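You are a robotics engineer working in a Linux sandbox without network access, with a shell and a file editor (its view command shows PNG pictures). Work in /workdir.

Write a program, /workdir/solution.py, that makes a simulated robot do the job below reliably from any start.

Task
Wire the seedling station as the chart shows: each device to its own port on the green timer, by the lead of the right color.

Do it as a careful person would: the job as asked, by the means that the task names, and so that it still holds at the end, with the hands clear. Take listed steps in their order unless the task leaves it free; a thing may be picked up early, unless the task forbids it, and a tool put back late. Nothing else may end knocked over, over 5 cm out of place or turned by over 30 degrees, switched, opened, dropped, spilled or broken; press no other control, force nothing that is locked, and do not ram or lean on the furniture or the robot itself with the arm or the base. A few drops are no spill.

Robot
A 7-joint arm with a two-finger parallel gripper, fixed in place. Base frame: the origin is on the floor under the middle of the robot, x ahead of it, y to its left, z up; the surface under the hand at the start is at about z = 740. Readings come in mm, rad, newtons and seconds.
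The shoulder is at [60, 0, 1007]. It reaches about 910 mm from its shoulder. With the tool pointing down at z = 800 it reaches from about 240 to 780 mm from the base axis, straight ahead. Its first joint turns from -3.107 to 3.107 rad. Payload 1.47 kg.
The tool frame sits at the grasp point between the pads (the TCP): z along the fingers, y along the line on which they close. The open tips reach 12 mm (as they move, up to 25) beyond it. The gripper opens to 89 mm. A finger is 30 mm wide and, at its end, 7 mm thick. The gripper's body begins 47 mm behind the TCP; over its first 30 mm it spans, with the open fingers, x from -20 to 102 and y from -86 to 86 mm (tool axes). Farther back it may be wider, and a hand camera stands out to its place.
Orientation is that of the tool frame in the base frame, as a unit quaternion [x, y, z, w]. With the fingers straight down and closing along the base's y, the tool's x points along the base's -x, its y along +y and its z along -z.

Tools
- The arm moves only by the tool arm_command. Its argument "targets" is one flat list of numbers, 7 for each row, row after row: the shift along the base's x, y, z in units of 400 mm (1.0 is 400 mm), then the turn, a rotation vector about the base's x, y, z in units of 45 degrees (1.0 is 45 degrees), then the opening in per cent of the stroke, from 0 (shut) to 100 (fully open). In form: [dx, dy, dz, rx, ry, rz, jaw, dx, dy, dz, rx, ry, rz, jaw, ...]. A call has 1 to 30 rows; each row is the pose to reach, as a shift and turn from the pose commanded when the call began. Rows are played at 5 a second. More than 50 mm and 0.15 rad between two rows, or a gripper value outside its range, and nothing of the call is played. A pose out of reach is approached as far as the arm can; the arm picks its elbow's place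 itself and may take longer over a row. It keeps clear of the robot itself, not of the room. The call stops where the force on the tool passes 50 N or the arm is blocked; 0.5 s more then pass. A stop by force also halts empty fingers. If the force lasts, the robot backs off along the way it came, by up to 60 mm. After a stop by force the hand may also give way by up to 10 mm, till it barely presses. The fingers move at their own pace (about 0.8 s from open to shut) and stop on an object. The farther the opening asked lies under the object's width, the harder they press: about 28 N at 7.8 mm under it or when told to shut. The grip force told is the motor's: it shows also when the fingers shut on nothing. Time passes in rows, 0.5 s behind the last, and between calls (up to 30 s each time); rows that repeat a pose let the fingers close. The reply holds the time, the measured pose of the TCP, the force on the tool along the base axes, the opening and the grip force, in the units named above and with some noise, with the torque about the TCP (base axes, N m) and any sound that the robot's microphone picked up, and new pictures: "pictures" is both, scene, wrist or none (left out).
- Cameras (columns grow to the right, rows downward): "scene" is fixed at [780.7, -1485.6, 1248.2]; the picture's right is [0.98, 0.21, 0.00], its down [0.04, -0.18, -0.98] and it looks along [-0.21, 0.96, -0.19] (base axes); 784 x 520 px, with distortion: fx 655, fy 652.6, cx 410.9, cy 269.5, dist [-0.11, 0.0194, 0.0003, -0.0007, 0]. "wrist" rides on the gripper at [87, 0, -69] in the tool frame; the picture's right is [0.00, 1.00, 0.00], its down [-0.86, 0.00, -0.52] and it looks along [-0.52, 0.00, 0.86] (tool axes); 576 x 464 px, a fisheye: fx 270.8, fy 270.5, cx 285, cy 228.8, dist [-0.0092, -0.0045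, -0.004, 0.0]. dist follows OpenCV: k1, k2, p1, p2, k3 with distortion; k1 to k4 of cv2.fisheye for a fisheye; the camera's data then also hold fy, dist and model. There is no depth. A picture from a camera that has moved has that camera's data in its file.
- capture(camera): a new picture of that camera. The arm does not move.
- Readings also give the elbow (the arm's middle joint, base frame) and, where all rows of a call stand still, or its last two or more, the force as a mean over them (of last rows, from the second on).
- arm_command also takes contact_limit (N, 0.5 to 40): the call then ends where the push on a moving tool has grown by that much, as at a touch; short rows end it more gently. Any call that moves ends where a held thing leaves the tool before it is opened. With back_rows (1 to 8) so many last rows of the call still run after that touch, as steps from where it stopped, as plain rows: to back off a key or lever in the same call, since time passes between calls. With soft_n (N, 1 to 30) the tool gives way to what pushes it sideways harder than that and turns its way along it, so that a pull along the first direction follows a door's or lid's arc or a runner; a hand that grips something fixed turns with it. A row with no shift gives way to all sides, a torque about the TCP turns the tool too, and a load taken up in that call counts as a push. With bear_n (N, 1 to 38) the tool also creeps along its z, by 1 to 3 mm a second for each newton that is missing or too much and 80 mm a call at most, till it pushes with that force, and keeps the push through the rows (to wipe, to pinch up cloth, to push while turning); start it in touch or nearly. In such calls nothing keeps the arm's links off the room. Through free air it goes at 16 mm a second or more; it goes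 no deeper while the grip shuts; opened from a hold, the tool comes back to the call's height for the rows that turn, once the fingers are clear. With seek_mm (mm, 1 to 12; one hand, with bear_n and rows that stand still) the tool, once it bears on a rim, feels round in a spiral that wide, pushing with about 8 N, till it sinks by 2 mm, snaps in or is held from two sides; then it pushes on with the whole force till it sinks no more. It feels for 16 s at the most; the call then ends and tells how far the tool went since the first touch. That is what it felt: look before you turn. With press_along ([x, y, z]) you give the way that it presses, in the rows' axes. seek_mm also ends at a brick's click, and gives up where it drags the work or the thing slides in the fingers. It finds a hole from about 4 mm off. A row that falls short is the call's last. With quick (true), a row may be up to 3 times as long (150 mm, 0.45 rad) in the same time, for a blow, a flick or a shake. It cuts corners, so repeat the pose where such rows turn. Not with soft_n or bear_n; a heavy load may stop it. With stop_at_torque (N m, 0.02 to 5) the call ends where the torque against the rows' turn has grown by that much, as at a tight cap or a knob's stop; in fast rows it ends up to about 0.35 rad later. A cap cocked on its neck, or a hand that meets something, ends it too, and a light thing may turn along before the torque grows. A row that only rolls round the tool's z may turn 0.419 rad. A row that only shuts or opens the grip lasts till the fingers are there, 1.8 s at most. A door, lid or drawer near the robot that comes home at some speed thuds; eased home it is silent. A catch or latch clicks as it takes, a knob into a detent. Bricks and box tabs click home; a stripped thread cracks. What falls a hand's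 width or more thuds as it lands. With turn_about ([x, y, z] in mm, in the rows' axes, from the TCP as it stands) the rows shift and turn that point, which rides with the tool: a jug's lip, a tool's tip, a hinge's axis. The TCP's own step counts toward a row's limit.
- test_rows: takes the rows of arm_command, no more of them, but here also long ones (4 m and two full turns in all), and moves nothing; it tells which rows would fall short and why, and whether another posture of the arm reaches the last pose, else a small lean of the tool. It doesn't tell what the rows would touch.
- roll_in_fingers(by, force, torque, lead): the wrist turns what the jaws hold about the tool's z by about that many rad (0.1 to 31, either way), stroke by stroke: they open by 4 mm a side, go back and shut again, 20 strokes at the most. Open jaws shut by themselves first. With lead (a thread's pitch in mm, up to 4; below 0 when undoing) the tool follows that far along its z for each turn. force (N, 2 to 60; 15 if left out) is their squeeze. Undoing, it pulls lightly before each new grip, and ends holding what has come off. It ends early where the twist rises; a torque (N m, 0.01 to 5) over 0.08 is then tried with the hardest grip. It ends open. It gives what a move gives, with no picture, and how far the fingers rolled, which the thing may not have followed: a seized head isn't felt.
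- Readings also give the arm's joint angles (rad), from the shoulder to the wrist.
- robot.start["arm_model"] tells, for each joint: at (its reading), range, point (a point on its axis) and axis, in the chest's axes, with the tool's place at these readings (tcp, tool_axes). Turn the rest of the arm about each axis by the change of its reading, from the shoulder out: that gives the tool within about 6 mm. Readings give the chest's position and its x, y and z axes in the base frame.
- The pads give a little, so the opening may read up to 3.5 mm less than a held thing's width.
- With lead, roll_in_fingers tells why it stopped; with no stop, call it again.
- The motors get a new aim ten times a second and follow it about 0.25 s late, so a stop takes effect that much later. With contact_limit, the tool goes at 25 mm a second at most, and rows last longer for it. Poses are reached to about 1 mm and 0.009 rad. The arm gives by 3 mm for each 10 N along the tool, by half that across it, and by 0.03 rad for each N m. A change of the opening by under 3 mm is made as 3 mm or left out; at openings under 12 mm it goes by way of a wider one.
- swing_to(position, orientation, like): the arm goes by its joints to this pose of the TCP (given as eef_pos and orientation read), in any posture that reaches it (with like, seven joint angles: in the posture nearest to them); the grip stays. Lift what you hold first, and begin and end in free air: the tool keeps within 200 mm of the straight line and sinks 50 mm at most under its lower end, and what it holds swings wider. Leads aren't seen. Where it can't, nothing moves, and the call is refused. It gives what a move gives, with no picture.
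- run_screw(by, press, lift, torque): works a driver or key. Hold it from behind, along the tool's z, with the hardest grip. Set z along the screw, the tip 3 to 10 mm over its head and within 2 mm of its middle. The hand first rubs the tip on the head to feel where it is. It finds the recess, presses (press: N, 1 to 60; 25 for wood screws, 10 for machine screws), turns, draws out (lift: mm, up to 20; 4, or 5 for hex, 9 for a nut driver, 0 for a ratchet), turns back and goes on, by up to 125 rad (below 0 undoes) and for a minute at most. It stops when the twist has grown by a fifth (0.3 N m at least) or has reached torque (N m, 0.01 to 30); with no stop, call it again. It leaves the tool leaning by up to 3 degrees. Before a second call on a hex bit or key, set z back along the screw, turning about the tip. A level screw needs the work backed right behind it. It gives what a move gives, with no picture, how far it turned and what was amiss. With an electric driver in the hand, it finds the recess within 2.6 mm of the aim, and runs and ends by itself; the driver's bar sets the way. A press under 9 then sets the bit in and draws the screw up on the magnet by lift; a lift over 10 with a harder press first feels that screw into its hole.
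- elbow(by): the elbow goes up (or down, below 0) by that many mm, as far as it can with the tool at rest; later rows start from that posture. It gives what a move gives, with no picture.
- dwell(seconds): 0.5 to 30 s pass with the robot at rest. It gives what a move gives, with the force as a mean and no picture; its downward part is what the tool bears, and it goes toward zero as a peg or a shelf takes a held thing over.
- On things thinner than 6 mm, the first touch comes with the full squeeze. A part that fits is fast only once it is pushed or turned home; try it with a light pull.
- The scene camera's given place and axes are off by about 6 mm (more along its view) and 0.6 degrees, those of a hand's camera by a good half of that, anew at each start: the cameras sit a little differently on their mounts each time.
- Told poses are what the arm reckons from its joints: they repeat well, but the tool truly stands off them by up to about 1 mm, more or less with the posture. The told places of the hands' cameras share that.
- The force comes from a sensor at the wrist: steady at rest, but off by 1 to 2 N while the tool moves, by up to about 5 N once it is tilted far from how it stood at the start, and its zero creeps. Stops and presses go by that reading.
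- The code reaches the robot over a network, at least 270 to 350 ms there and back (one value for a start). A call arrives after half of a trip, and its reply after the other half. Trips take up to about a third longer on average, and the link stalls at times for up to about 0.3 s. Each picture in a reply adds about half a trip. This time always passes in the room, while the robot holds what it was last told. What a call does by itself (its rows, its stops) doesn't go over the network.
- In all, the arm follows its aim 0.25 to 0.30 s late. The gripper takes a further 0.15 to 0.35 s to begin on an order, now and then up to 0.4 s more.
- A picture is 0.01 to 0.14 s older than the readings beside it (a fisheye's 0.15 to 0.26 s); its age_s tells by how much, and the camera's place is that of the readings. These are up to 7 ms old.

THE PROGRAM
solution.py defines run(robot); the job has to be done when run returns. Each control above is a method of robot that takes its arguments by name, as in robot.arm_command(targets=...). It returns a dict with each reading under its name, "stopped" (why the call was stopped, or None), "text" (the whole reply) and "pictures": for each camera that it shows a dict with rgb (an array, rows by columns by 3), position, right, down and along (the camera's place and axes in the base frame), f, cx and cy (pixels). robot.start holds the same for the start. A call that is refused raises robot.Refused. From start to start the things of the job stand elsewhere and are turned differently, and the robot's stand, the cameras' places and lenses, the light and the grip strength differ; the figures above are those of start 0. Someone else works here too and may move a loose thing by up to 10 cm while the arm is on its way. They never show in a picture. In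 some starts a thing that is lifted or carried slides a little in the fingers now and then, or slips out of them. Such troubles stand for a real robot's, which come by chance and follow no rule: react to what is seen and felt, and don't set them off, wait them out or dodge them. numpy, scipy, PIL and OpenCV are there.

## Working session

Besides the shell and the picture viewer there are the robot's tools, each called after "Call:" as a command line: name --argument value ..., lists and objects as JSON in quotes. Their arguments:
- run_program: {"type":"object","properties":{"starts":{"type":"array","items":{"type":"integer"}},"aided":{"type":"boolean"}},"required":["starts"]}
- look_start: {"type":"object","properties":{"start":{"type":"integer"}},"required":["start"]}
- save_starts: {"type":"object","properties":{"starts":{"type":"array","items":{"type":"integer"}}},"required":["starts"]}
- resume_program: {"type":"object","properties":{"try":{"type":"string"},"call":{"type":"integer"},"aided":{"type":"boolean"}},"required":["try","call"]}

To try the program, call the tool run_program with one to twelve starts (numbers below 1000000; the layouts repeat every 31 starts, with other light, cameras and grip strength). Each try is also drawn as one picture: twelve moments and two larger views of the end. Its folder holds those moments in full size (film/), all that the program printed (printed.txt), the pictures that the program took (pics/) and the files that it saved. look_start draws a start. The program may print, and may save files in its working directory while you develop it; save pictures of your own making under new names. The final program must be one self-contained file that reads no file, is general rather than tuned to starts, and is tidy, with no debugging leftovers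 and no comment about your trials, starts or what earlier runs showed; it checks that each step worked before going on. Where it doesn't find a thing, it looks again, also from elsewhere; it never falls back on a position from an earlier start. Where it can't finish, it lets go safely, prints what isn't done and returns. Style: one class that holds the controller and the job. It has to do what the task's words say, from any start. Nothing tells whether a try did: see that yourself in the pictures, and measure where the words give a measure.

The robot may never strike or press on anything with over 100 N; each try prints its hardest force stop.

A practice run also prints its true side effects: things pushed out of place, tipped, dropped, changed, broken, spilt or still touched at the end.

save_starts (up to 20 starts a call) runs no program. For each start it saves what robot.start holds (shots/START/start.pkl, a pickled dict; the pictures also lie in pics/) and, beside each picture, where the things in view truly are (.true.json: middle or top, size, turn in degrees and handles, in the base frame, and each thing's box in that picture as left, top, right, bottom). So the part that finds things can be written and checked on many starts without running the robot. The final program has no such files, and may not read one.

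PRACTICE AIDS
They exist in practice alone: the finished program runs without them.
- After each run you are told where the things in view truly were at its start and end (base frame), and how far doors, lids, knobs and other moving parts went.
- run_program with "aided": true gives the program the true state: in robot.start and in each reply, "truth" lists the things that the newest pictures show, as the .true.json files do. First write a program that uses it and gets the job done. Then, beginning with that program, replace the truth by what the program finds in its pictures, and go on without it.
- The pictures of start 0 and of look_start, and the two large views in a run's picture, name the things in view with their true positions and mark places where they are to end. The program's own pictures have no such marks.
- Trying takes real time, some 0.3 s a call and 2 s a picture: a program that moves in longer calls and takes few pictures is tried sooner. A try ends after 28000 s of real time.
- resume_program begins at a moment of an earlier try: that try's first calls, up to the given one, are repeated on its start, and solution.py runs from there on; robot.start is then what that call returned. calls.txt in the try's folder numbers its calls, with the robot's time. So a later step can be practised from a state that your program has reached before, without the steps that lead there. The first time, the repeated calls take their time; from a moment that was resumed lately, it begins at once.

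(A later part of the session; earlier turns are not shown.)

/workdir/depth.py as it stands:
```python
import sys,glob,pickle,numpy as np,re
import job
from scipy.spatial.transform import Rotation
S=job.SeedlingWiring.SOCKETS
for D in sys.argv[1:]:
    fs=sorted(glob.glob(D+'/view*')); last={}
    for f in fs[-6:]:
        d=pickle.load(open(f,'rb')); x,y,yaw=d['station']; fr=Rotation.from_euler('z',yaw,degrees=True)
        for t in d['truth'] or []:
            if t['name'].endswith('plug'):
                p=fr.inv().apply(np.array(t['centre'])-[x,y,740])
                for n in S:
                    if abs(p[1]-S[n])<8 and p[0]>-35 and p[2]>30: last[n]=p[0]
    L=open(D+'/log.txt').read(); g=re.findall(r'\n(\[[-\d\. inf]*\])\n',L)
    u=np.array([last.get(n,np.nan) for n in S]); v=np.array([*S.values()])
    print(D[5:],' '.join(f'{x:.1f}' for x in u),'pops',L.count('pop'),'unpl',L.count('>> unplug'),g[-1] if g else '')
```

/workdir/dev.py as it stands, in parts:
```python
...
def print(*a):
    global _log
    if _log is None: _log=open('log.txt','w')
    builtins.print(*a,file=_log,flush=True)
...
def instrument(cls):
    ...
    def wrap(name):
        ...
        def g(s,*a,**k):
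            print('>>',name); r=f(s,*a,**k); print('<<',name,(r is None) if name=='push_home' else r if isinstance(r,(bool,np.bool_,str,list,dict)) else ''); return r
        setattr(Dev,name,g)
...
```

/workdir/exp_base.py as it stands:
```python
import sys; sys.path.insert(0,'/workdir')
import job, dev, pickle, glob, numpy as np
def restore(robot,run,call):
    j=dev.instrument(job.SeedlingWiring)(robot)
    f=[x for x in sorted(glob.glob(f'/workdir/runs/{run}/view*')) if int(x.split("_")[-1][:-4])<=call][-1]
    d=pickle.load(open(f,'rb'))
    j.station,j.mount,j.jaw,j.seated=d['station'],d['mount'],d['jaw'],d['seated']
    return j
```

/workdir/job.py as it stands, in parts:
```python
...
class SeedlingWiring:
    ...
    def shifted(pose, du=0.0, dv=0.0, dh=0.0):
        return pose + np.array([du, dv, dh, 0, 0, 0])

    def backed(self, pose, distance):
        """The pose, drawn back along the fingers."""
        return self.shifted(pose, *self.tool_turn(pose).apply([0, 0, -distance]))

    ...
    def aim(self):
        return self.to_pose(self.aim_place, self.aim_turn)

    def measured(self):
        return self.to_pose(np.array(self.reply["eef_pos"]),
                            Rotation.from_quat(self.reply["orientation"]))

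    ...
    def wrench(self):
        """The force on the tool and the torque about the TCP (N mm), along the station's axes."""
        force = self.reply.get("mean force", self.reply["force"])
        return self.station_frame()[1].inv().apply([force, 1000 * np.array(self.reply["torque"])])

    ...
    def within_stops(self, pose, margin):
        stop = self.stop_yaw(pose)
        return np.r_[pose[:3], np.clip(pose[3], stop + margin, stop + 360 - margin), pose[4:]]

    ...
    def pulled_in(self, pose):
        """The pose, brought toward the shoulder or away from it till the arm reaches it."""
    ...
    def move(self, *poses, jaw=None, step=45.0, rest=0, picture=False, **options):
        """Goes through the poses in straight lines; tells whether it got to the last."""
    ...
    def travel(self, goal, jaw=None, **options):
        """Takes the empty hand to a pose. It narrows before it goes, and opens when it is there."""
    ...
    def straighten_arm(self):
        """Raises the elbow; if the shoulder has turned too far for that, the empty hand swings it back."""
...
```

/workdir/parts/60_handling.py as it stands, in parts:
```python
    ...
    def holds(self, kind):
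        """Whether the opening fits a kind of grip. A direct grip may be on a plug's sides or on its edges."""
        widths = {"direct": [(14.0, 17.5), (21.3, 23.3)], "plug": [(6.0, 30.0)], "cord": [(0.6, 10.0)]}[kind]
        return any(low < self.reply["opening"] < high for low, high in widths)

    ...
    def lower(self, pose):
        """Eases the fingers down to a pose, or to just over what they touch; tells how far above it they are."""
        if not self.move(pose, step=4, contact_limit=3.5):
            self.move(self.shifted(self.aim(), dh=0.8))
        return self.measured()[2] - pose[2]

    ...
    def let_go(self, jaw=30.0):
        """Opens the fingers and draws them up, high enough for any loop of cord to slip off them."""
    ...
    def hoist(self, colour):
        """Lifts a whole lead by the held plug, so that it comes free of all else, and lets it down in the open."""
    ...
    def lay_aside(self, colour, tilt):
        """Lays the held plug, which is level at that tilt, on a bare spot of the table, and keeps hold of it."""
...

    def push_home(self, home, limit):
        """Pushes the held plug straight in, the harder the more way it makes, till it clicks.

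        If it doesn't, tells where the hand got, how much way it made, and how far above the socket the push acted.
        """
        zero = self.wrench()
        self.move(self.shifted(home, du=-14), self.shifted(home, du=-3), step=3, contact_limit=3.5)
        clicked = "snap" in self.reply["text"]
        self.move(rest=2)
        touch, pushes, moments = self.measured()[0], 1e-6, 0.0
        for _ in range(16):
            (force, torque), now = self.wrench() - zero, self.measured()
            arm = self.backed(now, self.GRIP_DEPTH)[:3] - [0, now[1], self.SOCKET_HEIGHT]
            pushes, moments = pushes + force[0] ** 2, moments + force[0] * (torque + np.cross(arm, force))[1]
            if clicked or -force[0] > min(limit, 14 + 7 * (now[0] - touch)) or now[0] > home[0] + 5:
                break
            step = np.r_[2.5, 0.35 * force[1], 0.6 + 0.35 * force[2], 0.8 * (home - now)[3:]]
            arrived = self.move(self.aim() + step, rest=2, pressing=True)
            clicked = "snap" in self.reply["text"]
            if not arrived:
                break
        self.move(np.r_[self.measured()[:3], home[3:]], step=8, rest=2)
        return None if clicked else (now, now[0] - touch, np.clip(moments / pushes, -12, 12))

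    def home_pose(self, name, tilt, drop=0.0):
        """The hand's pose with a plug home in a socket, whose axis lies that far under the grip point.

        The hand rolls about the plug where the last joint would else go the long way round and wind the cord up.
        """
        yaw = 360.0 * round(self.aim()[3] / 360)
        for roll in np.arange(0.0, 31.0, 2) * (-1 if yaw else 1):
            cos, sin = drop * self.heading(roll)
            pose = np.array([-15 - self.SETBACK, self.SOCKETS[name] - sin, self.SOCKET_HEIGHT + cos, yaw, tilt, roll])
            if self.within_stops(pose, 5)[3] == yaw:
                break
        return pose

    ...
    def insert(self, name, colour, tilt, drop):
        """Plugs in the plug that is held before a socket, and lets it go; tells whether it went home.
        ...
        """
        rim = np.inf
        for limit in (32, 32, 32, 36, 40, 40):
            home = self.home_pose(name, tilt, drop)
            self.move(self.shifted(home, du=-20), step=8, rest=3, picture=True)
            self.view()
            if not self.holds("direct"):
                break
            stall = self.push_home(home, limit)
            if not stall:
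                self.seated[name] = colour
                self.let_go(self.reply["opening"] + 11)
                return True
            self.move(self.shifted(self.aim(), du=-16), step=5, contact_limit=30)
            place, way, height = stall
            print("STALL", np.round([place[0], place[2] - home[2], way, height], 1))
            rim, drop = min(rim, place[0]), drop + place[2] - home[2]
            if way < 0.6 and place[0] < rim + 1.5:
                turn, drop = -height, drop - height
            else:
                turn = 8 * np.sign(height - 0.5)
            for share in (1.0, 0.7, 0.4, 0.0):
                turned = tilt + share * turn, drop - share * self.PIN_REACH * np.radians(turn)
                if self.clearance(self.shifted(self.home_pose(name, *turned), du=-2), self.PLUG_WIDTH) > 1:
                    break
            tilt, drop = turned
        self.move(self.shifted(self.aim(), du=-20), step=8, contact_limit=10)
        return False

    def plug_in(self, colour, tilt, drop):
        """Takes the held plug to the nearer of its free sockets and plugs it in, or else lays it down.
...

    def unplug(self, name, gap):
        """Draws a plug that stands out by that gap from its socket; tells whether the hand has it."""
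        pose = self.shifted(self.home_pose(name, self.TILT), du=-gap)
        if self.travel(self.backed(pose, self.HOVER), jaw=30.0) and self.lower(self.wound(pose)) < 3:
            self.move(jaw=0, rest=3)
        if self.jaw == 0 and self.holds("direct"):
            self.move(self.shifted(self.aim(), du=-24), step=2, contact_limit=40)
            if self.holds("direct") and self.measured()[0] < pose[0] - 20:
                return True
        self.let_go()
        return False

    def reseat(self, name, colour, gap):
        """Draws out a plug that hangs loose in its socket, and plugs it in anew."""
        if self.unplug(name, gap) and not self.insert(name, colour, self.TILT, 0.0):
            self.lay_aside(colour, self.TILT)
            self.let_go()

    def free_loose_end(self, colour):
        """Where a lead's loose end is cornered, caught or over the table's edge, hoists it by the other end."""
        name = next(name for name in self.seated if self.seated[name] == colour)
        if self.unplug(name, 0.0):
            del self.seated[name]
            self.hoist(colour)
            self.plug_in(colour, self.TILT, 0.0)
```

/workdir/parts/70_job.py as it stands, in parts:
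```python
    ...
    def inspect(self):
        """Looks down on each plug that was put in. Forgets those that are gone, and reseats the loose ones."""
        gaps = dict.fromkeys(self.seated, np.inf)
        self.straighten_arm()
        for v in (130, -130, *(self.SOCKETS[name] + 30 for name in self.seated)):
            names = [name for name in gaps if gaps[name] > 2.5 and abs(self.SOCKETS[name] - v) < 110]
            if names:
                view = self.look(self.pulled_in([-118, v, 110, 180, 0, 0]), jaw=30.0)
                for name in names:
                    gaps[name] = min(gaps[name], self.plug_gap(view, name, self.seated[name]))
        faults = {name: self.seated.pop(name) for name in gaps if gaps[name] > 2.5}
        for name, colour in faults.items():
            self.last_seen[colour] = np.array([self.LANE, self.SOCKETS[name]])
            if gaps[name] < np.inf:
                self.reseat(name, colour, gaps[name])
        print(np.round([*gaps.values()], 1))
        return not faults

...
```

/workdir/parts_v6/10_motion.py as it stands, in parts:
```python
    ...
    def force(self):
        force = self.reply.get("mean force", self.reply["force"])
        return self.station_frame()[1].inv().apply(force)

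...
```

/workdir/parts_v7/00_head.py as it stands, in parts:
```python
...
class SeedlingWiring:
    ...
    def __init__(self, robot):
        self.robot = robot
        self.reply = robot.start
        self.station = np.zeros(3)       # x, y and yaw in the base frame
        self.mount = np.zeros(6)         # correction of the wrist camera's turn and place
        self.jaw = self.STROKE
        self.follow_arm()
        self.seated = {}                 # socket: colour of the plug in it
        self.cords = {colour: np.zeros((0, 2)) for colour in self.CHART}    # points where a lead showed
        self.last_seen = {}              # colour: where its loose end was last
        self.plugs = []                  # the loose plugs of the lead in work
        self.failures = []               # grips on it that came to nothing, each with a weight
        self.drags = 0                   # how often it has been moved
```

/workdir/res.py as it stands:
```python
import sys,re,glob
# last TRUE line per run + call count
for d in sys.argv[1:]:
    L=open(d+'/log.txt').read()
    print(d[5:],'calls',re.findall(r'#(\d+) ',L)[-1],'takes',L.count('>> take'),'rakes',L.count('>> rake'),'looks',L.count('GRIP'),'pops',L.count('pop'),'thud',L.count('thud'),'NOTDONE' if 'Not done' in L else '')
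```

```bash
cd /workdir && python - <<'EOF'
p='parts/60_handling.py'; s=open(p).read()
a=s.index('    def push_home(self'); b=s.index('    def home_pose(')
s=s[:a]+'''    def push_home(self, home, limit):
        """Pushes the held plug straight in, the harder the more way it makes, till it clicks.

        Tells whether it clicked, whether it did so without jumping home, where the hand got,
        how much way it made, and how far above the socket's middle the push acted.
        """
        zero = self.wrench()
        self.move(self.shifted(home, du=-14), self.shifted(home, du=-3), step=3, contact_limit=3.5)
        clicked = "snap" in self.reply["text"]
        self.move(rest=2)
        depths, pushes, moments = [self.measured()[0]], 1e-6, 0.0
        for _ in range(16):
            (force, torque), now = self.wrench() - zero, self.measured()
            arm = self.backed(now, self.GRIP_DEPTH)[:3] - [0, now[1], self.SOCKET_HEIGHT]
            pushes, moments = pushes + force[0] ** 2, moments + force[0] * (torque + np.cross(arm, force))[1]
            depths.append(now[0])
            if clicked or -force[0] > min(limit, 14 + 7 * (now[0] - depths[0])) or now[0] > home[0] + 5:
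                break
            step = np.r_[2.5, 0.35 * force[1], 0.6 + 0.35 * force[2], 0.8 * (home - now)[3:]]
            arrived = self.move(self.aim() + step, rest=2, pressing=True)
            clicked = "snap" in self.reply["text"]
            if not (arrived or clicked):
                break
        self.move(np.r_[self.measured()[:3], home[3:]], step=8, rest=2)
        return SimpleNamespace(clicked=clicked, pinched=-force[0] > 20 and now[0] - depths[-2] < 1.2, place=now,
                               way=now[0] - depths[0], height=np.clip(moments / pushes, -12, 12))

'''+s[b:]
s=s.replace('''            stall = self.push_home(home, limit)
            if not stall:
                self.seated[name] = colour
''','''            push = self.push_home(home, limit)
            print("PUSH", push.clicked, push.pinched, np.round([push.place[0], push.way, push.height], 1))
            if push.clicked:
                self.seated[name], self.pinched[name] = colour, push.pinched
''')
a=s.index('            self.move(self.shifted(self.aim(), du=-16), step=5, contact_limit=30)'); b=s.index('            for share in (1.0, 0.7')
s=s[:a]+'''            self.move(self.shifted(self.aim(), du=-16), step=5, contact_limit=30)
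            rim, drop = min(rim, push.place[0]), drop + push.place[2] - home[2]
            if push.way < 0.6 and push.place[0] < rim + 1.5:
                turn, drop = -push.height, drop - push.height
            else:
                turn = 8 * np.sign(push.height - 0.5)
'''+s[b:]
a=s.index('    def unplug(self')
s=s[:a]+'''    def unplug(self, name, gap):
        """Draws a plug that stands out by that gap from its socket; tells whether the hand has it."""
        self.straighten_arm()
        self.travel(self.pulled_in([self.INNER_LANE, self.SOCKETS[name], 150, 0, self.TILT, 0]), jaw=30.0)
        pose = self.shifted(self.home_pose(name, self.TILT), du=-gap)
        self.move(self.within_stops(self.backed(pose, self.HOVER), 5), self.backed(pose, 30))
        self.lower(pose)
        if np.linalg.norm((self.measured() - pose)[:3]) < 3:
            self.move(jaw=0, rest=3)
        if self.jaw == 0 and self.holds("direct"):
            self.move(self.shifted(self.aim(), du=-24), step=2, contact_limit=40)
            if self.holds("direct") and self.measured()[0] < pose[0] - 20:
                del self.seated[name]
                return True
        self.let_go()
        return False

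    def reseat(self, name, colour, gap):
        """Draws out a plug that isn't home, and plugs it in anew."""
        if self.unplug(name, gap) and not self.insert(name, colour, self.TILT, 0.0):
            self.lay_aside(colour, self.TILT)
            self.let_go()

    def free_loose_end(self, colour):
        """Where a lead's loose end is cornered, caught or over the table's edge, hoists it by the other end."""
        if self.unplug(next(name for name in self.seated if self.seated[name] == colour), 0.0):
            self.hoist(colour)
            self.plug_in(colour, self.TILT, 0.0)

'''
open(p,'w').write(s)
p='parts/00_head.py'; s=open(p).read()
s=s.replace('''        self.cords = {''','''        self.pinched = {}                # socket: whether a cord seemed to be in its plug's way
        self.cords = {''')
open(p,'w').write(s)
p='parts/70_job.py'; s=open(p).read()
s=s.replace('''        faults = {name: self.seated.pop(name) for name in gaps if gaps[name] > 2.5}
        for name, colour in faults.items():
            self.last_seen[colour] = np.array([self.LANE, self.SOCKETS[name]])
            if gaps[name] < np.inf:
                self.reseat(name, colour, gaps[name])
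''','''        faults = {name: self.seated[name] for name in gaps if gaps[name] > 2.5 or self.pinched[name]}
        for name, colour in faults.items():
            self.last_seen[colour] = np.array([self.LANE, self.SOCKETS[name]])
            if gaps[name] < np.inf:
                self.reseat(name, colour, max(gaps[name], 2.0))
            else:
                del self.seated[name]
''')
s=s.replace("Forgets those that are gone, and reseats the loose ones.","Forgets those that are gone, and reseats those not home.")
open(p,'w').write(s)
p='dev.py'; s=open(p).read()
s=s.replace("(r is None) if name=='push_home'","r.clicked if name=='push_home'")
open(p,'w').write(s)
p='exp_base.py'; s=open(p).read()
s=s.replace("    return j","    j.pinched=dict.fromkeys(j.seated,False)\n    return j")
open(p,'w').write(s)
EOF
sh build.sh; cat an.sh; grep -n "STALL\|PUSH" br.py an.sh; sed -n 1,30p br.py; cp devsol.py solution.py; rm -rf parts_v8; cp -r parts parts_v8; python -c "import job"
```

```text
# anomalies only
for d in "$@"; do python br.py $d | grep -v -E "^#[0-9]+ x[1-4] \([a-z]+,direct,[^ ]* s[0-9.]+\)  plug_in=True$|^$|^#[0-9]+ x[1-4] \([a-z,]+\[[^ ]* s[^ ]*\) $" | cut -c1-${W:-260} | sed 's/runs\///' | awk '/^==/{printf "\n%s ",$2; next} /^\[.*inspect=True/{sub(/^\[[^]]*\]/,""); printf "%s",$0; next} {printf "\n  %s",$0}'; echo -n " moves=$(python br.py $d | grep -c ',to,')"; done; echo
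import sys,re
for d in sys.argv[1:]:
    print('==',d); L=open(d+'/log.txt').read().split('\n'); last='';g='';ng=0;ctx=[];on=False;line=''
    for l in L:
        if l.startswith('<< find_station'): on=True; continue
        if not on: continue
        if l.startswith('  #'):
            last=l.split()[0]
            m=re.search(r'at=(\[.*?\]) F=(\[.*?\]) w=(\S+)',l)
            short=lambda: re.sub(r'\.\d+','',f'{m[1]} F{m[2]}').replace(' ','')+' w'+m[3] if m else ''
            if 'elbo' in l[:14]: continue
            top=ctx[-1] if ctx else ''
            if 'changed by as much' in l and top in('take','rake','set_down','push_home'): continue
            if 'stopped' in l or 'out of reach' in l or ('heard' in l and 'heard: snap' not in l):
                txt=re.sub(r'.*q137=\S+','',l); txt=re.sub(r'TRUE.*','',txt)
                txt=re.sub(r'out of reach, approached as far as the arm can: row \d+ \(row \d+:','OOR',txt).replace('the arm would meet the robot','MAST').split('; short')[0]
                txt=txt.replace('the force on the tool changed by as much as was asked','touch').split('; the commanded')[0]
                line+=f' [{last} {top} {short()} {txt.strip()[:90]}]'
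        elif l.startswith('GRIP'):
            ng+=1; g=re.sub(r"\.\d+(?=[,\]])",'',l.split('->')[1].split('cpu')[0]).replace("'",'').replace(', ',',').replace('cost ','c').replace(',plug,[','p[')
        elif l.startswith('DRAG'): line+=' '+re.sub(r'\.\d+','',l.split('cpu')[0]).replace(', ',',')
        elif l.startswith('>>'):
            n=l.split()[1]
            if not ctx and n in('take','rake'):
                print(line); line=f'{last} x{ng}{g}'; ng=0
            ctx.append(n)
        elif l.startswith('<<'):
            n=ctx.pop(); r=' '.join(l.split()[2:])
            if n!='set_down' and not(n in('take','push_home','draw_out','insert') and r=='True'): line+=f' {n}={r}'
        elif l.strip(): line+='\n'+l[:300]
```

Call:
run_program --starts '[66,38,41,47,40,97,100,109,70,90,62,81]' --aided true

```text
start 66: the program ran to its end; ended at 1078 s after 398 calls; force stops 0; side effects: none; picture: runs/025_start66/film.png
truly, at the start (base frame, mm): red lead middle [584.0, 148.0, 743.0]; red plug middle [651.0, 288.0, 748.0], turned -34.0 degrees; red plug middle [690.0, 259.0, 748.0], turned -34.0 degrees; yellow lead middle [163.0, 654.0, 748.0]; yellow plug middle [214.0, 751.0, 748.0], turned -31.0 degrees; yellow plug middle [255.0, 726.0, 748.0], turned -31.0 degrees; blue lead middle [581.0, 40.0, 744.0]; blue plug middle [678.0, 97.0, 748.0], turned -68.0 degrees; blue plug middle [695.0, 57.0, 748.0], turned -71.0 degrees; white lead middle [-12.0, 542.0, 740.0]; white plug middle [79.0, 666.0, 748.0], turned -45.0 degrees; white plug middle [113.0, 632.0, 748.0], turned -45.0 degrees
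truly, at the end (base frame, mm): red lead middle [221.0, 375.0, 760.0]; red plug middle [181.0, 559.0, 779.0], turned 135.0 degrees; red plug middle [404.0, 336.0, 780.0], turned 134.0 degrees; yellow lead middle [240.0, 387.0, 763.0]; yellow plug middle [238.0, 502.0, 779.0], turned -44.0 degrees; yellow plug middle [331.0, 410.0, 780.0], turned 135.0 degrees; blue lead middle [348.0, 260.0, 760.0]; blue plug middle [460.0, 281.0, 780.0], turned -45.0 degrees; blue plug middle [367.0, 372.0, 781.0], turned -45.0 degrees; white lead middle [330.0, 262.0, 761.0]; white plug middle [516.0, 223.0, 780.0], turned -45.0 degrees; white plug middle [294.0, 446.0, 780.0], turned -45.0 degrees

start 38: the program ran to its end; ended at 900 s after 342 calls; force stops 0; side effects: none; picture: runs/025_start38/film.png
truly, at the start (base frame, mm): red lead middle [688.0, 21.0, 743.0]; red plug middle [702.0, 177.0, 748.0], turned -18.0 degrees; red plug middle [754.0, 159.0, 749.0], turned -16.0 degrees; yellow lead middle [222.0, 574.0, 743.0]; yellow plug middle [291.0, 658.0, 748.0], turned -41.0 degrees; yellow plug middle [327.0, 627.0, 748.0], turned -41.0 degrees; blue lead middle [700.0, 78.0, 744.0]; blue plug middle [802.0, 133.0, 748.0], turned -73.0 degrees; blue plug middle [813.0, 84.0, 748.0], turned -73.0 degrees; white lead middle [77.0, 647.0, 742.0]; white plug middle [169.0, 770.0, 748.0], turned -46.0 degrees; white plug middle [202.0, 735.0, 748.0], turned -46.0 degrees
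truly, at the end (base frame, mm): red lead middle [277.0, 286.0, 758.0]; red plug middle [475.0, 266.0, 780.0], turned 135.0 degrees; red plug middle [252.0, 488.0, 779.0], turned 136.0 degrees; yellow lead middle [313.0, 316.0, 765.0]; yellow plug middle [309.0, 431.0, 780.0], turned -42.0 degrees; yellow plug middle [400.0, 339.0, 780.0], turned -46.0 degrees; blue lead middle [419.0, 189.0, 758.0]; blue plug middle [529.0, 209.0, 780.0], turned -46.0 degrees; blue plug middle [437.0, 302.0, 780.0], turned -45.0 degrees; white lead middle [389.0, 204.0, 759.0]; white plug middle [587.0, 153.0, 780.0], turned -45.0 degrees; white plug middle [364.0, 376.0, 780.0], turned -45.0 degrees

start 41: the program ran to its end; ended at 1292 s after 490 calls; force stops 0; side effects: none; picture: runs/025_start41/film.png
truly, at the start (base frame, mm): red lead middle [650.0, 177.0, 743.0]; red plug middle [691.0, 325.0, 748.0], turned -25.0 degrees; red plug middle [735.0, 304.0, 748.0], turned -25.0 degrees; yellow lead middle [183.0, 642.0, 745.0]; yellow plug middle [217.0, 738.0, 748.0], turned -12.0 degrees; yellow plug middle [264.0, 728.0, 748.0], turned -12.0 degrees; blue lead middle [695.0, 184.0, 744.0]; blue plug middle [800.0, 240.0, 748.0], turned -69.0 degrees; blue plug middle [804.0, 191.0, 748.0], turned -71.0 degrees; white lead middle [45.0, 641.0, 742.0]; white plug middle [97.0, 786.0, 748.0], turned -29.0 degrees; white plug middle [139.0, 763.0, 748.0], turned -29.0 degrees
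truly, at the end (base frame, mm): red lead middle [205.0, 358.0, 758.0]; red plug middle [404.0, 337.0, 780.0], turned 135.0 degrees; red plug middle [181.0, 559.0, 780.0], turned 135.0 degrees; yellow lead middle [247.0, 437.0, 765.0]; yellow plug middle [238.0, 503.0, 780.0], turned -45.0 degrees; yellow plug middle [331.0, 410.0, 780.0], turned -45.0 degrees; blue lead middle [352.0, 259.0, 762.0]; blue plug middle [460.0, 281.0, 780.0], turned -46.0 degrees; blue plug middle [367.0, 373.0, 780.0], turned -45.0 degrees; white lead middle [328.0, 261.0, 762.0]; white plug middle [516.0, 223.0, 780.0], turned -45.0 degrees; white plug middle [294.0, 447.0, 780.0], turned -45.0 degrees

start 47: the program ran to its end; ended at 1390 s after 509 calls; force stops 0; side effects: none; picture: runs/025_start47/film.png
truly, at the start (base frame, mm): red lead middle [611.0, 234.0, 820.0]; red plug middle [687.0, 269.0, 748.0], turned -72.0 degrees; red plug middle [702.0, 223.0, 748.0], turned -72.0 degrees; yellow lead middle [165.0, 568.0, 743.0]; yellow plug middle [207.0, 671.0, 748.0], turned -28.0 degrees; yellow plug middle [250.0, 648.0, 748.0], turned -28.0 degrees; blue lead middle [726.0, 178.0, 743.0]; blue plug middle [834.0, 214.0, 748.0], turned -84.0 degrees; blue plug middle [839.0, 166.0, 748.0], turned -84.0 degrees; white lead middle [60.0, 697.0, 742.0]; white plug middle [174.0, 800.0, 748.0], turned -57.0 degrees; white plug middle [200.0, 760.0, 748.0], turned -57.0 degrees
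truly, at the end (base frame, mm): red lead middle [281.0, 337.0, 762.0]; red plug middle [216.0, 523.0, 781.0], turned -37.0 degrees; red plug middle [439.0, 301.0, 779.0], turned -46.0 degrees; yellow lead middle [299.0, 397.0, 757.0]; yellow plug middle [274.0, 467.0, 780.0], turned -45.0 degrees; yellow plug middle [365.0, 374.0, 779.0], turned -45.0 degrees; blue lead middle [382.0, 224.0, 760.0]; blue plug middle [495.0, 245.0, 780.0], turned -46.0 degrees; blue plug middle [402.0, 337.0, 780.0], turned -45.0 degrees; white lead middle [350.0, 232.0, 762.0]; white plug middle [552.0, 188.0, 779.0], turned -45.0 degrees; white plug middle [329.0, 411.0, 780.0], turned -45.0 degrees

start 40: the program ran to its end; ended at 1043 s after 418 calls; force stops 0; side effects: none; picture: runs/025_start40/film.png
truly, at the start (base frame, mm): red lead middle [603.0, 78.0, 799.0]; red plug middle [680.0, 169.0, 750.0], turned -51.0 degrees; red plug middle [712.0, 133.0, 748.0], turned -51.0 degrees; yellow lead middle [174.0, 598.0, 743.0]; yellow plug middle [270.0, 661.0, 748.0], turned -69.0 degrees; yellow plug middle [287.0, 617.0, 748.0], turned -69.0 degrees; blue lead middle [640.0, 42.0, 743.0]; blue plug middle [741.0, 96.0, 748.0], turned -74.0 degrees; blue plug middle [754.0, 50.0, 748.0], turned -74.0 degrees; white lead middle [45.0, 586.0, 742.0]; white plug middle [126.0, 717.0, 748.0], turned -41.0 degrees; white plug middle [162.0, 686.0, 748.0], turned -41.0 degrees
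truly, at the end (base frame, mm): red lead middle [292.0, 320.0, 772.0]; red plug middle [217.0, 452.0, 779.0], turned 126.0 degrees; red plug middle [438.0, 231.0, 780.0], turned -42.0 degrees; yellow lead middle [252.0, 284.0, 758.0]; yellow plug middle [366.0, 304.0, 779.0], turned -46.0 degrees; yellow plug middle [273.0, 397.0, 780.0], turned -45.0 degrees; blue lead middle [381.0, 158.0, 759.0]; blue plug middle [495.0, 175.0, 779.0], turned -47.0 degrees; blue plug middle [403.0, 267.0, 780.0], turned -45.0 degrees; white lead middle [366.0, 157.0, 759.0]; white plug middle [552.0, 118.0, 780.0], turned -45.0 degrees; white plug middle [329.0, 340.0, 780.0], turned -44.0 degrees

start 97: the program ran to its end; ended at 1549 s after 548 calls; force stops 0; side effects: none; picture: runs/025_start97/film.png
truly, at the start (base frame, mm): red lead middle [584.0, 148.0, 743.0]; red plug middle [651.0, 288.0, 748.0], turned -34.0 degrees; red plug middle [690.0, 259.0, 748.0], turned -34.0 degrees; yellow lead middle [163.0, 654.0, 748.0]; yellow plug middle [214.0, 751.0, 748.0], turned -31.0 degrees; yellow plug middle [255.0, 726.0, 748.0], turned -31.0 degrees; blue lead middle [581.0, 40.0, 744.0]; blue plug middle [678.0, 97.0, 748.0], turned -68.0 degrees; blue plug middle [695.0, 57.0, 748.0], turned -71.0 degrees; white lead middle [-12.0, 542.0, 740.0]; white plug middle [79.0, 666.0, 748.0], turned -45.0 degrees; white plug middle [113.0, 632.0, 748.0], turned -45.0 degrees
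truly, at the end (base frame, mm): red lead middle [224.0, 372.0, 760.0]; red plug middle [182.0, 559.0, 780.0], turned -45.0 degrees; red plug middle [404.0, 336.0, 779.0], turned 134.0 degrees; yellow lead middle [240.0, 389.0, 764.0]; yellow plug middle [238.0, 503.0, 780.0], turned -45.0 degrees; yellow plug middle [331.0, 410.0, 780.0], turned 135.0 degrees; blue lead middle [348.0, 258.0, 759.0]; blue plug middle [460.0, 281.0, 780.0], turned -46.0 degrees; blue plug middle [367.0, 372.0, 779.0], turned -44.0 degrees; white lead middle [327.0, 262.0, 761.0]; white plug middle [517.0, 224.0, 780.0], turned -45.0 degrees; white plug middle [294.0, 447.0, 780.0], turned -45.0 degrees

start 100: the program ran to its end; ended at 1363 s after 485 calls; force stops 0; side effects: none; picture: runs/025_start100/film.png
truly, at the start (base frame, mm): red lead middle [688.0, 21.0, 743.0]; red plug middle [702.0, 177.0, 748.0], turned -18.0 degrees; red plug middle [754.0, 159.0, 749.0], turned -16.0 degrees; yellow lead middle [222.0, 574.0, 743.0]; yellow plug middle [291.0, 658.0, 748.0], turned -41.0 degrees; yellow plug middle [327.0, 627.0, 748.0], turned -41.0 degrees; blue lead middle [700.0, 78.0, 744.0]; blue plug middle [802.0, 133.0, 748.0], turned -73.0 degrees; blue plug middle [813.0, 84.0, 748.0], turned -73.0 degrees; white lead middle [77.0, 647.0, 742.0]; white plug middle [169.0, 770.0, 748.0], turned -46.0 degrees; white plug middle [202.0, 735.0, 748.0], turned -46.0 degrees
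truly, at the end (base frame, mm): red lead middle [289.0, 297.0, 763.0]; red plug middle [251.0, 487.0, 780.0], turned 135.0 degrees; red plug middle [475.0, 266.0, 780.0], turned 135.0 degrees; yellow lead middle [314.0, 317.0, 764.0]; yellow plug middle [309.0, 431.0, 780.0], turned -43.0 degrees; yellow plug middle [401.0, 339.0, 780.0], turned -45.0 degrees; blue lead middle [420.0, 190.0, 758.0]; blue plug middle [530.0, 210.0, 780.0], turned -46.0 degrees; blue plug middle [438.0, 302.0, 780.0], turned -45.0 degrees; white lead middle [391.0, 204.0, 757.0]; white plug middle [587.0, 153.0, 780.0], turned -45.0 degrees; white plug middle [364.0, 376.0, 780.0], turned -45.0 degrees

start 109: the program ran to its end; ended at 1386 s after 499 calls; force stops 1, the hardest at 83 N; side effects: none; picture: runs/025_start109/film.png
truly, at the start (base frame, mm): red lead middle [611.0, 234.0, 820.0]; red plug middle [687.0, 269.0, 748.0], turned -72.0 degrees; red plug middle [702.0, 223.0, 748.0], turned -72.0 degrees; yellow lead middle [165.0, 568.0, 743.0]; yellow plug middle [207.0, 671.0, 748.0], turned -28.0 degrees; blue lead middle [726.0, 178.0, 743.0]; blue plug middle [834.0, 214.0, 748.0], turned -84.0 degrees; blue plug middle [839.0, 166.0, 748.0], turned -84.0 degrees; white lead middle [60.0, 697.0, 742.0]; white plug middle [174.0, 800.0, 748.0], turned -57.0 degrees; white plug middle [200.0, 760.0, 748.0], turned -57.0 degrees
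truly, at the end (base frame, mm): red lead middle [283.0, 337.0, 759.0]; red plug middle [217.0, 523.0, 780.0], turned -46.0 degrees; red plug middle [439.0, 301.0, 779.0], turned -46.0 degrees; yellow lead middle [282.0, 410.0, 768.0]; yellow plug middle [274.0, 467.0, 780.0], turned -44.0 degrees; yellow plug middle [366.0, 375.0, 780.0], turned -45.0 degrees; blue lead middle [383.0, 225.0, 759.0]; blue plug middle [495.0, 245.0, 780.0], turned -45.0 degrees; blue plug middle [403.0, 338.0, 780.0], turned -45.0 degrees; white lead middle [353.0, 233.0, 758.0]; white plug middle [552.0, 188.0, 779.0], turned -45.0 degrees; white plug middle [329.0, 411.0, 780.0], turned -45.0 degrees

start 70: the program ran to its end; ended at 820 s after 327 calls; force stops 0; side effects: none; picture: runs/025_start70/film.png
truly, at the start (base frame, mm): red lead middle [655.0, 152.0, 742.0]; red plug middle [747.0, 276.0, 748.0], turned -46.0 degrees; red plug middle [780.0, 242.0, 748.0], turned -46.0 degrees; yellow lead middle [188.0, 645.0, 745.0]; yellow plug middle [280.0, 710.0, 749.0], turned -69.0 degrees; yellow plug middle [298.0, 674.0, 748.0], turned -64.0 degrees; blue lead middle [688.0, 21.0, 743.0]; blue plug middle [719.0, 131.0, 748.0], turned -28.0 degrees; blue plug middle [762.0, 109.0, 748.0], turned -28.0 degrees; white lead middle [180.0, 639.0, 743.0]; white plug middle [210.0, 790.0, 748.0], turned -22.0 degrees; white plug middle [255.0, 774.0, 748.0], turned -21.0 degrees
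truly, at the end (base frame, mm): red lead middle [308.0, 384.0, 756.0]; red plug middle [475.0, 337.0, 780.0], turned -45.0 degrees; red plug middle [252.0, 559.0, 780.0], turned -43.0 degrees; yellow lead middle [309.0, 396.0, 763.0]; yellow plug middle [309.0, 502.0, 780.0], turned -42.0 degrees; yellow plug middle [401.0, 410.0, 780.0], turned -45.0 degrees; blue lead middle [417.0, 260.0, 758.0]; blue plug middle [530.0, 280.0, 779.0], turned -46.0 degrees; blue plug middle [437.0, 372.0, 780.0], turned -45.0 degrees; white lead middle [389.0, 291.0, 767.0]; white plug middle [364.0, 446.0, 780.0], turned -45.0 degrees; white plug middle [587.0, 224.0, 780.0], turned -45.0 degrees

start 90: the program ran to its end; ended at 868 s after 332 calls; force stops 0; side effects: none; picture: runs/025_start90/film.png
truly, at the start (base frame, mm): red lead middle [491.0, -243.0, 742.0]; red plug middle [644.0, -208.0, 748.0], turned -96.0 degrees; red plug middle [640.0, -256.0, 748.0], turned -96.0 degrees; yellow lead middle [415.0, 475.0, 743.0]; yellow plug middle [527.0, 453.0, 748.0], turned -113.0 degrees; yellow plug middle [508.0, 409.0, 748.0], turned -113.0 degrees; blue lead middle [564.0, -389.0, 743.0]; blue plug middle [651.0, -315.0, 748.0], turned -62.0 degrees; blue plug middle [674.0, -357.0, 748.0], turned -62.0 degrees; white lead middle [523.0, 472.0, 747.0]; white plug middle [664.0, 536.0, 748.0], turned -78.0 degrees; white plug middle [674.0, 489.0, 748.0], turned -78.0 degrees
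truly, at the end (base frame, mm): red lead middle [371.0, 159.0, 758.0]; red plug middle [474.0, 2.0, 780.0], turned -90.0 degrees; red plug middle [473.0, 317.0, 780.0], turned -89.0 degrees; yellow lead middle [381.0, 171.0, 758.0]; yellow plug middle [474.0, 106.0, 780.0], turned -90.0 degrees; yellow plug middle [474.0, 237.0, 780.0], turned -89.0 degrees; blue lead middle [378.0, -10.0, 760.0]; blue plug middle [473.0, -77.0, 780.0], turned -91.0 degrees; blue plug middle [473.0, 54.0, 780.0], turned -90.0 degrees; white lead middle [372.0, 0.0, 761.0]; white plug middle [474.0, -157.0, 780.0], turned -90.0 degrees; white plug middle [474.0, 158.0, 780.0], turned -90.0 degrees

start 62: the program ran to its end; ended at 849 s after 320 calls; force stops 0; side effects: none; picture: runs/025_start62/film.png
truly, at the start (base frame, mm): red lead middle [569.0, 125.0, 742.0]; red plug middle [653.0, 254.0, 748.0], turned -42.0 degrees; red plug middle [688.0, 222.0, 748.0], turned -42.0 degrees; yellow lead middle [107.0, 658.0, 744.0]; yellow plug middle [202.0, 716.0, 748.0], turned -66.0 degrees; yellow plug middle [222.0, 673.0, 748.0], turned -73.0 degrees; blue lead middle [724.0, 12.0, 743.0]; blue plug middle [732.0, 127.0, 748.0], turned -16.0 degrees; blue plug middle [778.0, 113.0, 748.0], turned -16.0 degrees; white lead middle [18.0, 657.0, 743.0]; white plug middle [95.0, 792.0, 748.0], turned -39.0 degrees; white plug middle [129.0, 761.0, 748.0], turned -40.0 degrees
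truly, at the end (base frame, mm): red lead middle [242.0, 386.0, 766.0]; red plug middle [182.0, 559.0, 780.0], turned -43.0 degrees; red plug middle [404.0, 337.0, 780.0], turned -45.0 degrees; yellow lead middle [233.0, 385.0, 762.0]; yellow plug middle [237.0, 501.0, 779.0], turned -43.0 degrees; yellow plug middle [331.0, 410.0, 780.0], turned 133.0 degrees; blue lead middle [346.0, 261.0, 761.0]; blue plug middle [460.0, 281.0, 780.0], turned -45.0 degrees; blue plug middle [367.0, 373.0, 779.0], turned -45.0 degrees; white lead middle [368.0, 334.0, 780.0]; white plug middle [516.0, 224.0, 779.0], turned 53.0 degrees; white plug middle [294.0, 447.0, 780.0], turned 135.0 degrees

start 81: the program ran to its end; ended at 1015 s after 366 calls; force stops 0; side effects: none; picture: runs/025_start81/film.png
truly, at the start (base frame, mm): red lead middle [769.0, 168.0, 744.0]; red plug middle [817.0, 313.0, 748.0], turned -58.0 degrees; red plug middle [842.0, 272.0, 748.0], turned -58.0 degrees; yellow lead middle [192.0, 554.0, 744.0]; yellow plug middle [296.0, 598.0, 748.0], turned -79.0 degrees; yellow plug middle [307.0, 556.0, 748.0], turned -83.0 degrees; blue lead middle [763.0, 40.0, 743.0]; blue plug middle [857.0, 105.0, 748.0], turned -68.0 degrees; blue plug middle [875.0, 61.0, 748.0], turned -68.0 degrees; white lead middle [177.0, 627.0, 742.0]; white plug middle [294.0, 727.0, 748.0], turned -58.0 degrees
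truly, at the end (base frame, mm): red lead middle [398.0, 345.0, 763.0]; red plug middle [358.0, 524.0, 780.0], turned 135.0 degrees; red plug middle [581.0, 301.0, 780.0], turned -45.0 degrees; yellow lead middle [395.0, 355.0, 760.0]; yellow plug middle [507.0, 375.0, 780.0], turned -45.0 degrees; yellow plug middle [415.0, 467.0, 780.0], turned -45.0 degrees; blue lead middle [524.0, 225.0, 760.0]; blue plug middle [636.0, 245.0, 780.0], turned -46.0 degrees; blue plug middle [544.0, 337.0, 780.0], turned -45.0 degrees; white lead middle [508.0, 227.0, 761.0]; white plug middle [693.0, 189.0, 780.0], turned -45.0 degrees; white plug middle [470.0, 411.0, 780.0], turned -45.0 degrees
```

```bash
cd /workdir && ls && python depth.py runs/025* ; python res.py runs/025*
```

```text
__pycache__
an.sh
br.py
br.sh
build.sh
cal0.py
call.txt
cs.py
depth.py
dev.py
devsol.py
exp.py
exp_base.py
firsts.py
geo.py
held.pkl
held.py
job.py
mont.py
ortho.py
p.sh
parts
parts_v2
parts_v3
parts_v5
parts_v6
parts_v7
parts_v8
ph.py
pics
proto.py
res.py
runs
sheet.py
shots
show.py
solution.py
st0.pkl
st0.py
start0
sv.py
t1.py
t10.py
t11.py
t12.py
t13.py
t14.py
t2.py
t3.py
t4.py
t5.py
t6.py
t7.py
t8.py
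t9.py
tg.py
tp.py
v
wire.py
wr.py
025_start100 -16.7 -15.5 -15.8 -16.0 -16.2 -15.6 -16.6 -16.9 pops 0 unpl 0 [-2.  -1.2 -1.4 -1.6 -1.5 -2.8 -1.7 -0.4]
025_start109 -15.7 -15.1 -15.8 -15.2 -15.2 -16.0 -16.0 -16.1 pops 1 unpl 1 [ 2.5 -0.8  0.4 -0.3 -0.6 -1.5 -1.1 -1.1]
025_start38 -16.2 -16.2 -16.1 -16.8 -16.8 -15.3 -17.4 -16.0 pops 0 unpl 0 [ 0.6 -0.5  0.5 -0.1 -1.   0.6  0.  -0.1]
025_start40 -16.4 -15.5 -16.1 -15.3 -15.3 -15.9 -15.1 -14.9 pops 0 unpl 0 [-1.3 -0.5 -0.7 -2.2 -1.2 -0.3  0.7 -2.1]
025_start41 -15.1 -14.5 -14.7 -14.9 -15.7 -15.1 -15.3 -16.9 pops 0 unpl 0 [-1.5 -1.1 -1.  -1.2 -1.1 -1.5 -1.4 -0.8]
025_start47 -16.2 -15.0 -15.9 -16.7 -16.9 -16.3 -16.4 -16.6 pops 1 unpl 2 [-0.2  0.6 -0.3  0.4 -0.1  0.4 -0.4 -0.6]
025_start62 -16.2 -18.3 -16.1 -16.0 -16.7 -16.0 -15.9 -16.5 pops 0 unpl 0 [ 0.5  0.5 -0.3 -0.   0.2 -0.9  1.  -0.5]
025_start66 -16.1 -16.1 -16.1 -15.4 -16.8 -16.1 -15.4 -16.8 pops 0 unpl 0 [-1.4 -1.  -0.9 -0.3 -1.  -1.  -0.8 -0.6]
025_start70 -15.6 -15.7 -16.6 -15.9 -17.4 -15.4 -16.9 -16.4 pops 0 unpl 0 [-0.3 -1.  -0.3 -0.8 -0.1  0.2  0.7 -0.9]
025_start81 -16.5 -16.3 -16.9 -16.0 -16.6 -15.8 -16.3 -15.4 pops 0 unpl 0 [-0.7 -1.1 -1.4 -0.4 -1.3 -0.8  0.4 -1.6]
025_start90 -16.3 -15.3 -15.3 -15.3 -16.3 -15.3 -16.3 -15.3 pops 0 unpl 0 [ 0.  -0.6 -0.6  0.9  0.8 -0.9  0.3 -0.6]
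025_start97 -17.9 -17.7 -17.5 -17.4 -18.7 -17.9 -17.0 -16.8 pops 1 unpl 1 [2.2 1.3 1.4 1.9 0.9 1.9 2.3 0.3]
025_start100 calls 485 takes 14 rakes 8 looks 65 pops 0 thud 0 
025_start109 calls 499 takes 14 rakes 5 looks 52 pops 1 thud 0 
025_start38 calls 342 takes 11 rakes 0 looks 23 pops 0 thud 0 
025_start40 calls 418 takes 12 rakes 0 looks 30 pops 0 thud 0 
025_start41 calls 490 takes 17 rakes 2 looks 60 pops 0 thud 0 
025_start47 calls 509 takes 11 rakes 4 looks 57 pops 1 thud 0 
025_start62 calls 320 takes 9 rakes 0 looks 18 pops 0 thud 0 
025_start66 calls 398 takes 14 rakes 1 looks 41 pops 0 thud 0 
025_start70 calls 327 takes 10 rakes 0 looks 20 pops 0 thud 0 
025_start81 calls 366 takes 11 rakes 0 looks 35 pops 0 thud 0 
025_start90 calls 332 takes 10 rakes 0 looks 20 pops 0 thud 0 
025_start97 calls 548 takes 18 rakes 0 looks 74 pops 1 thud 0 
```

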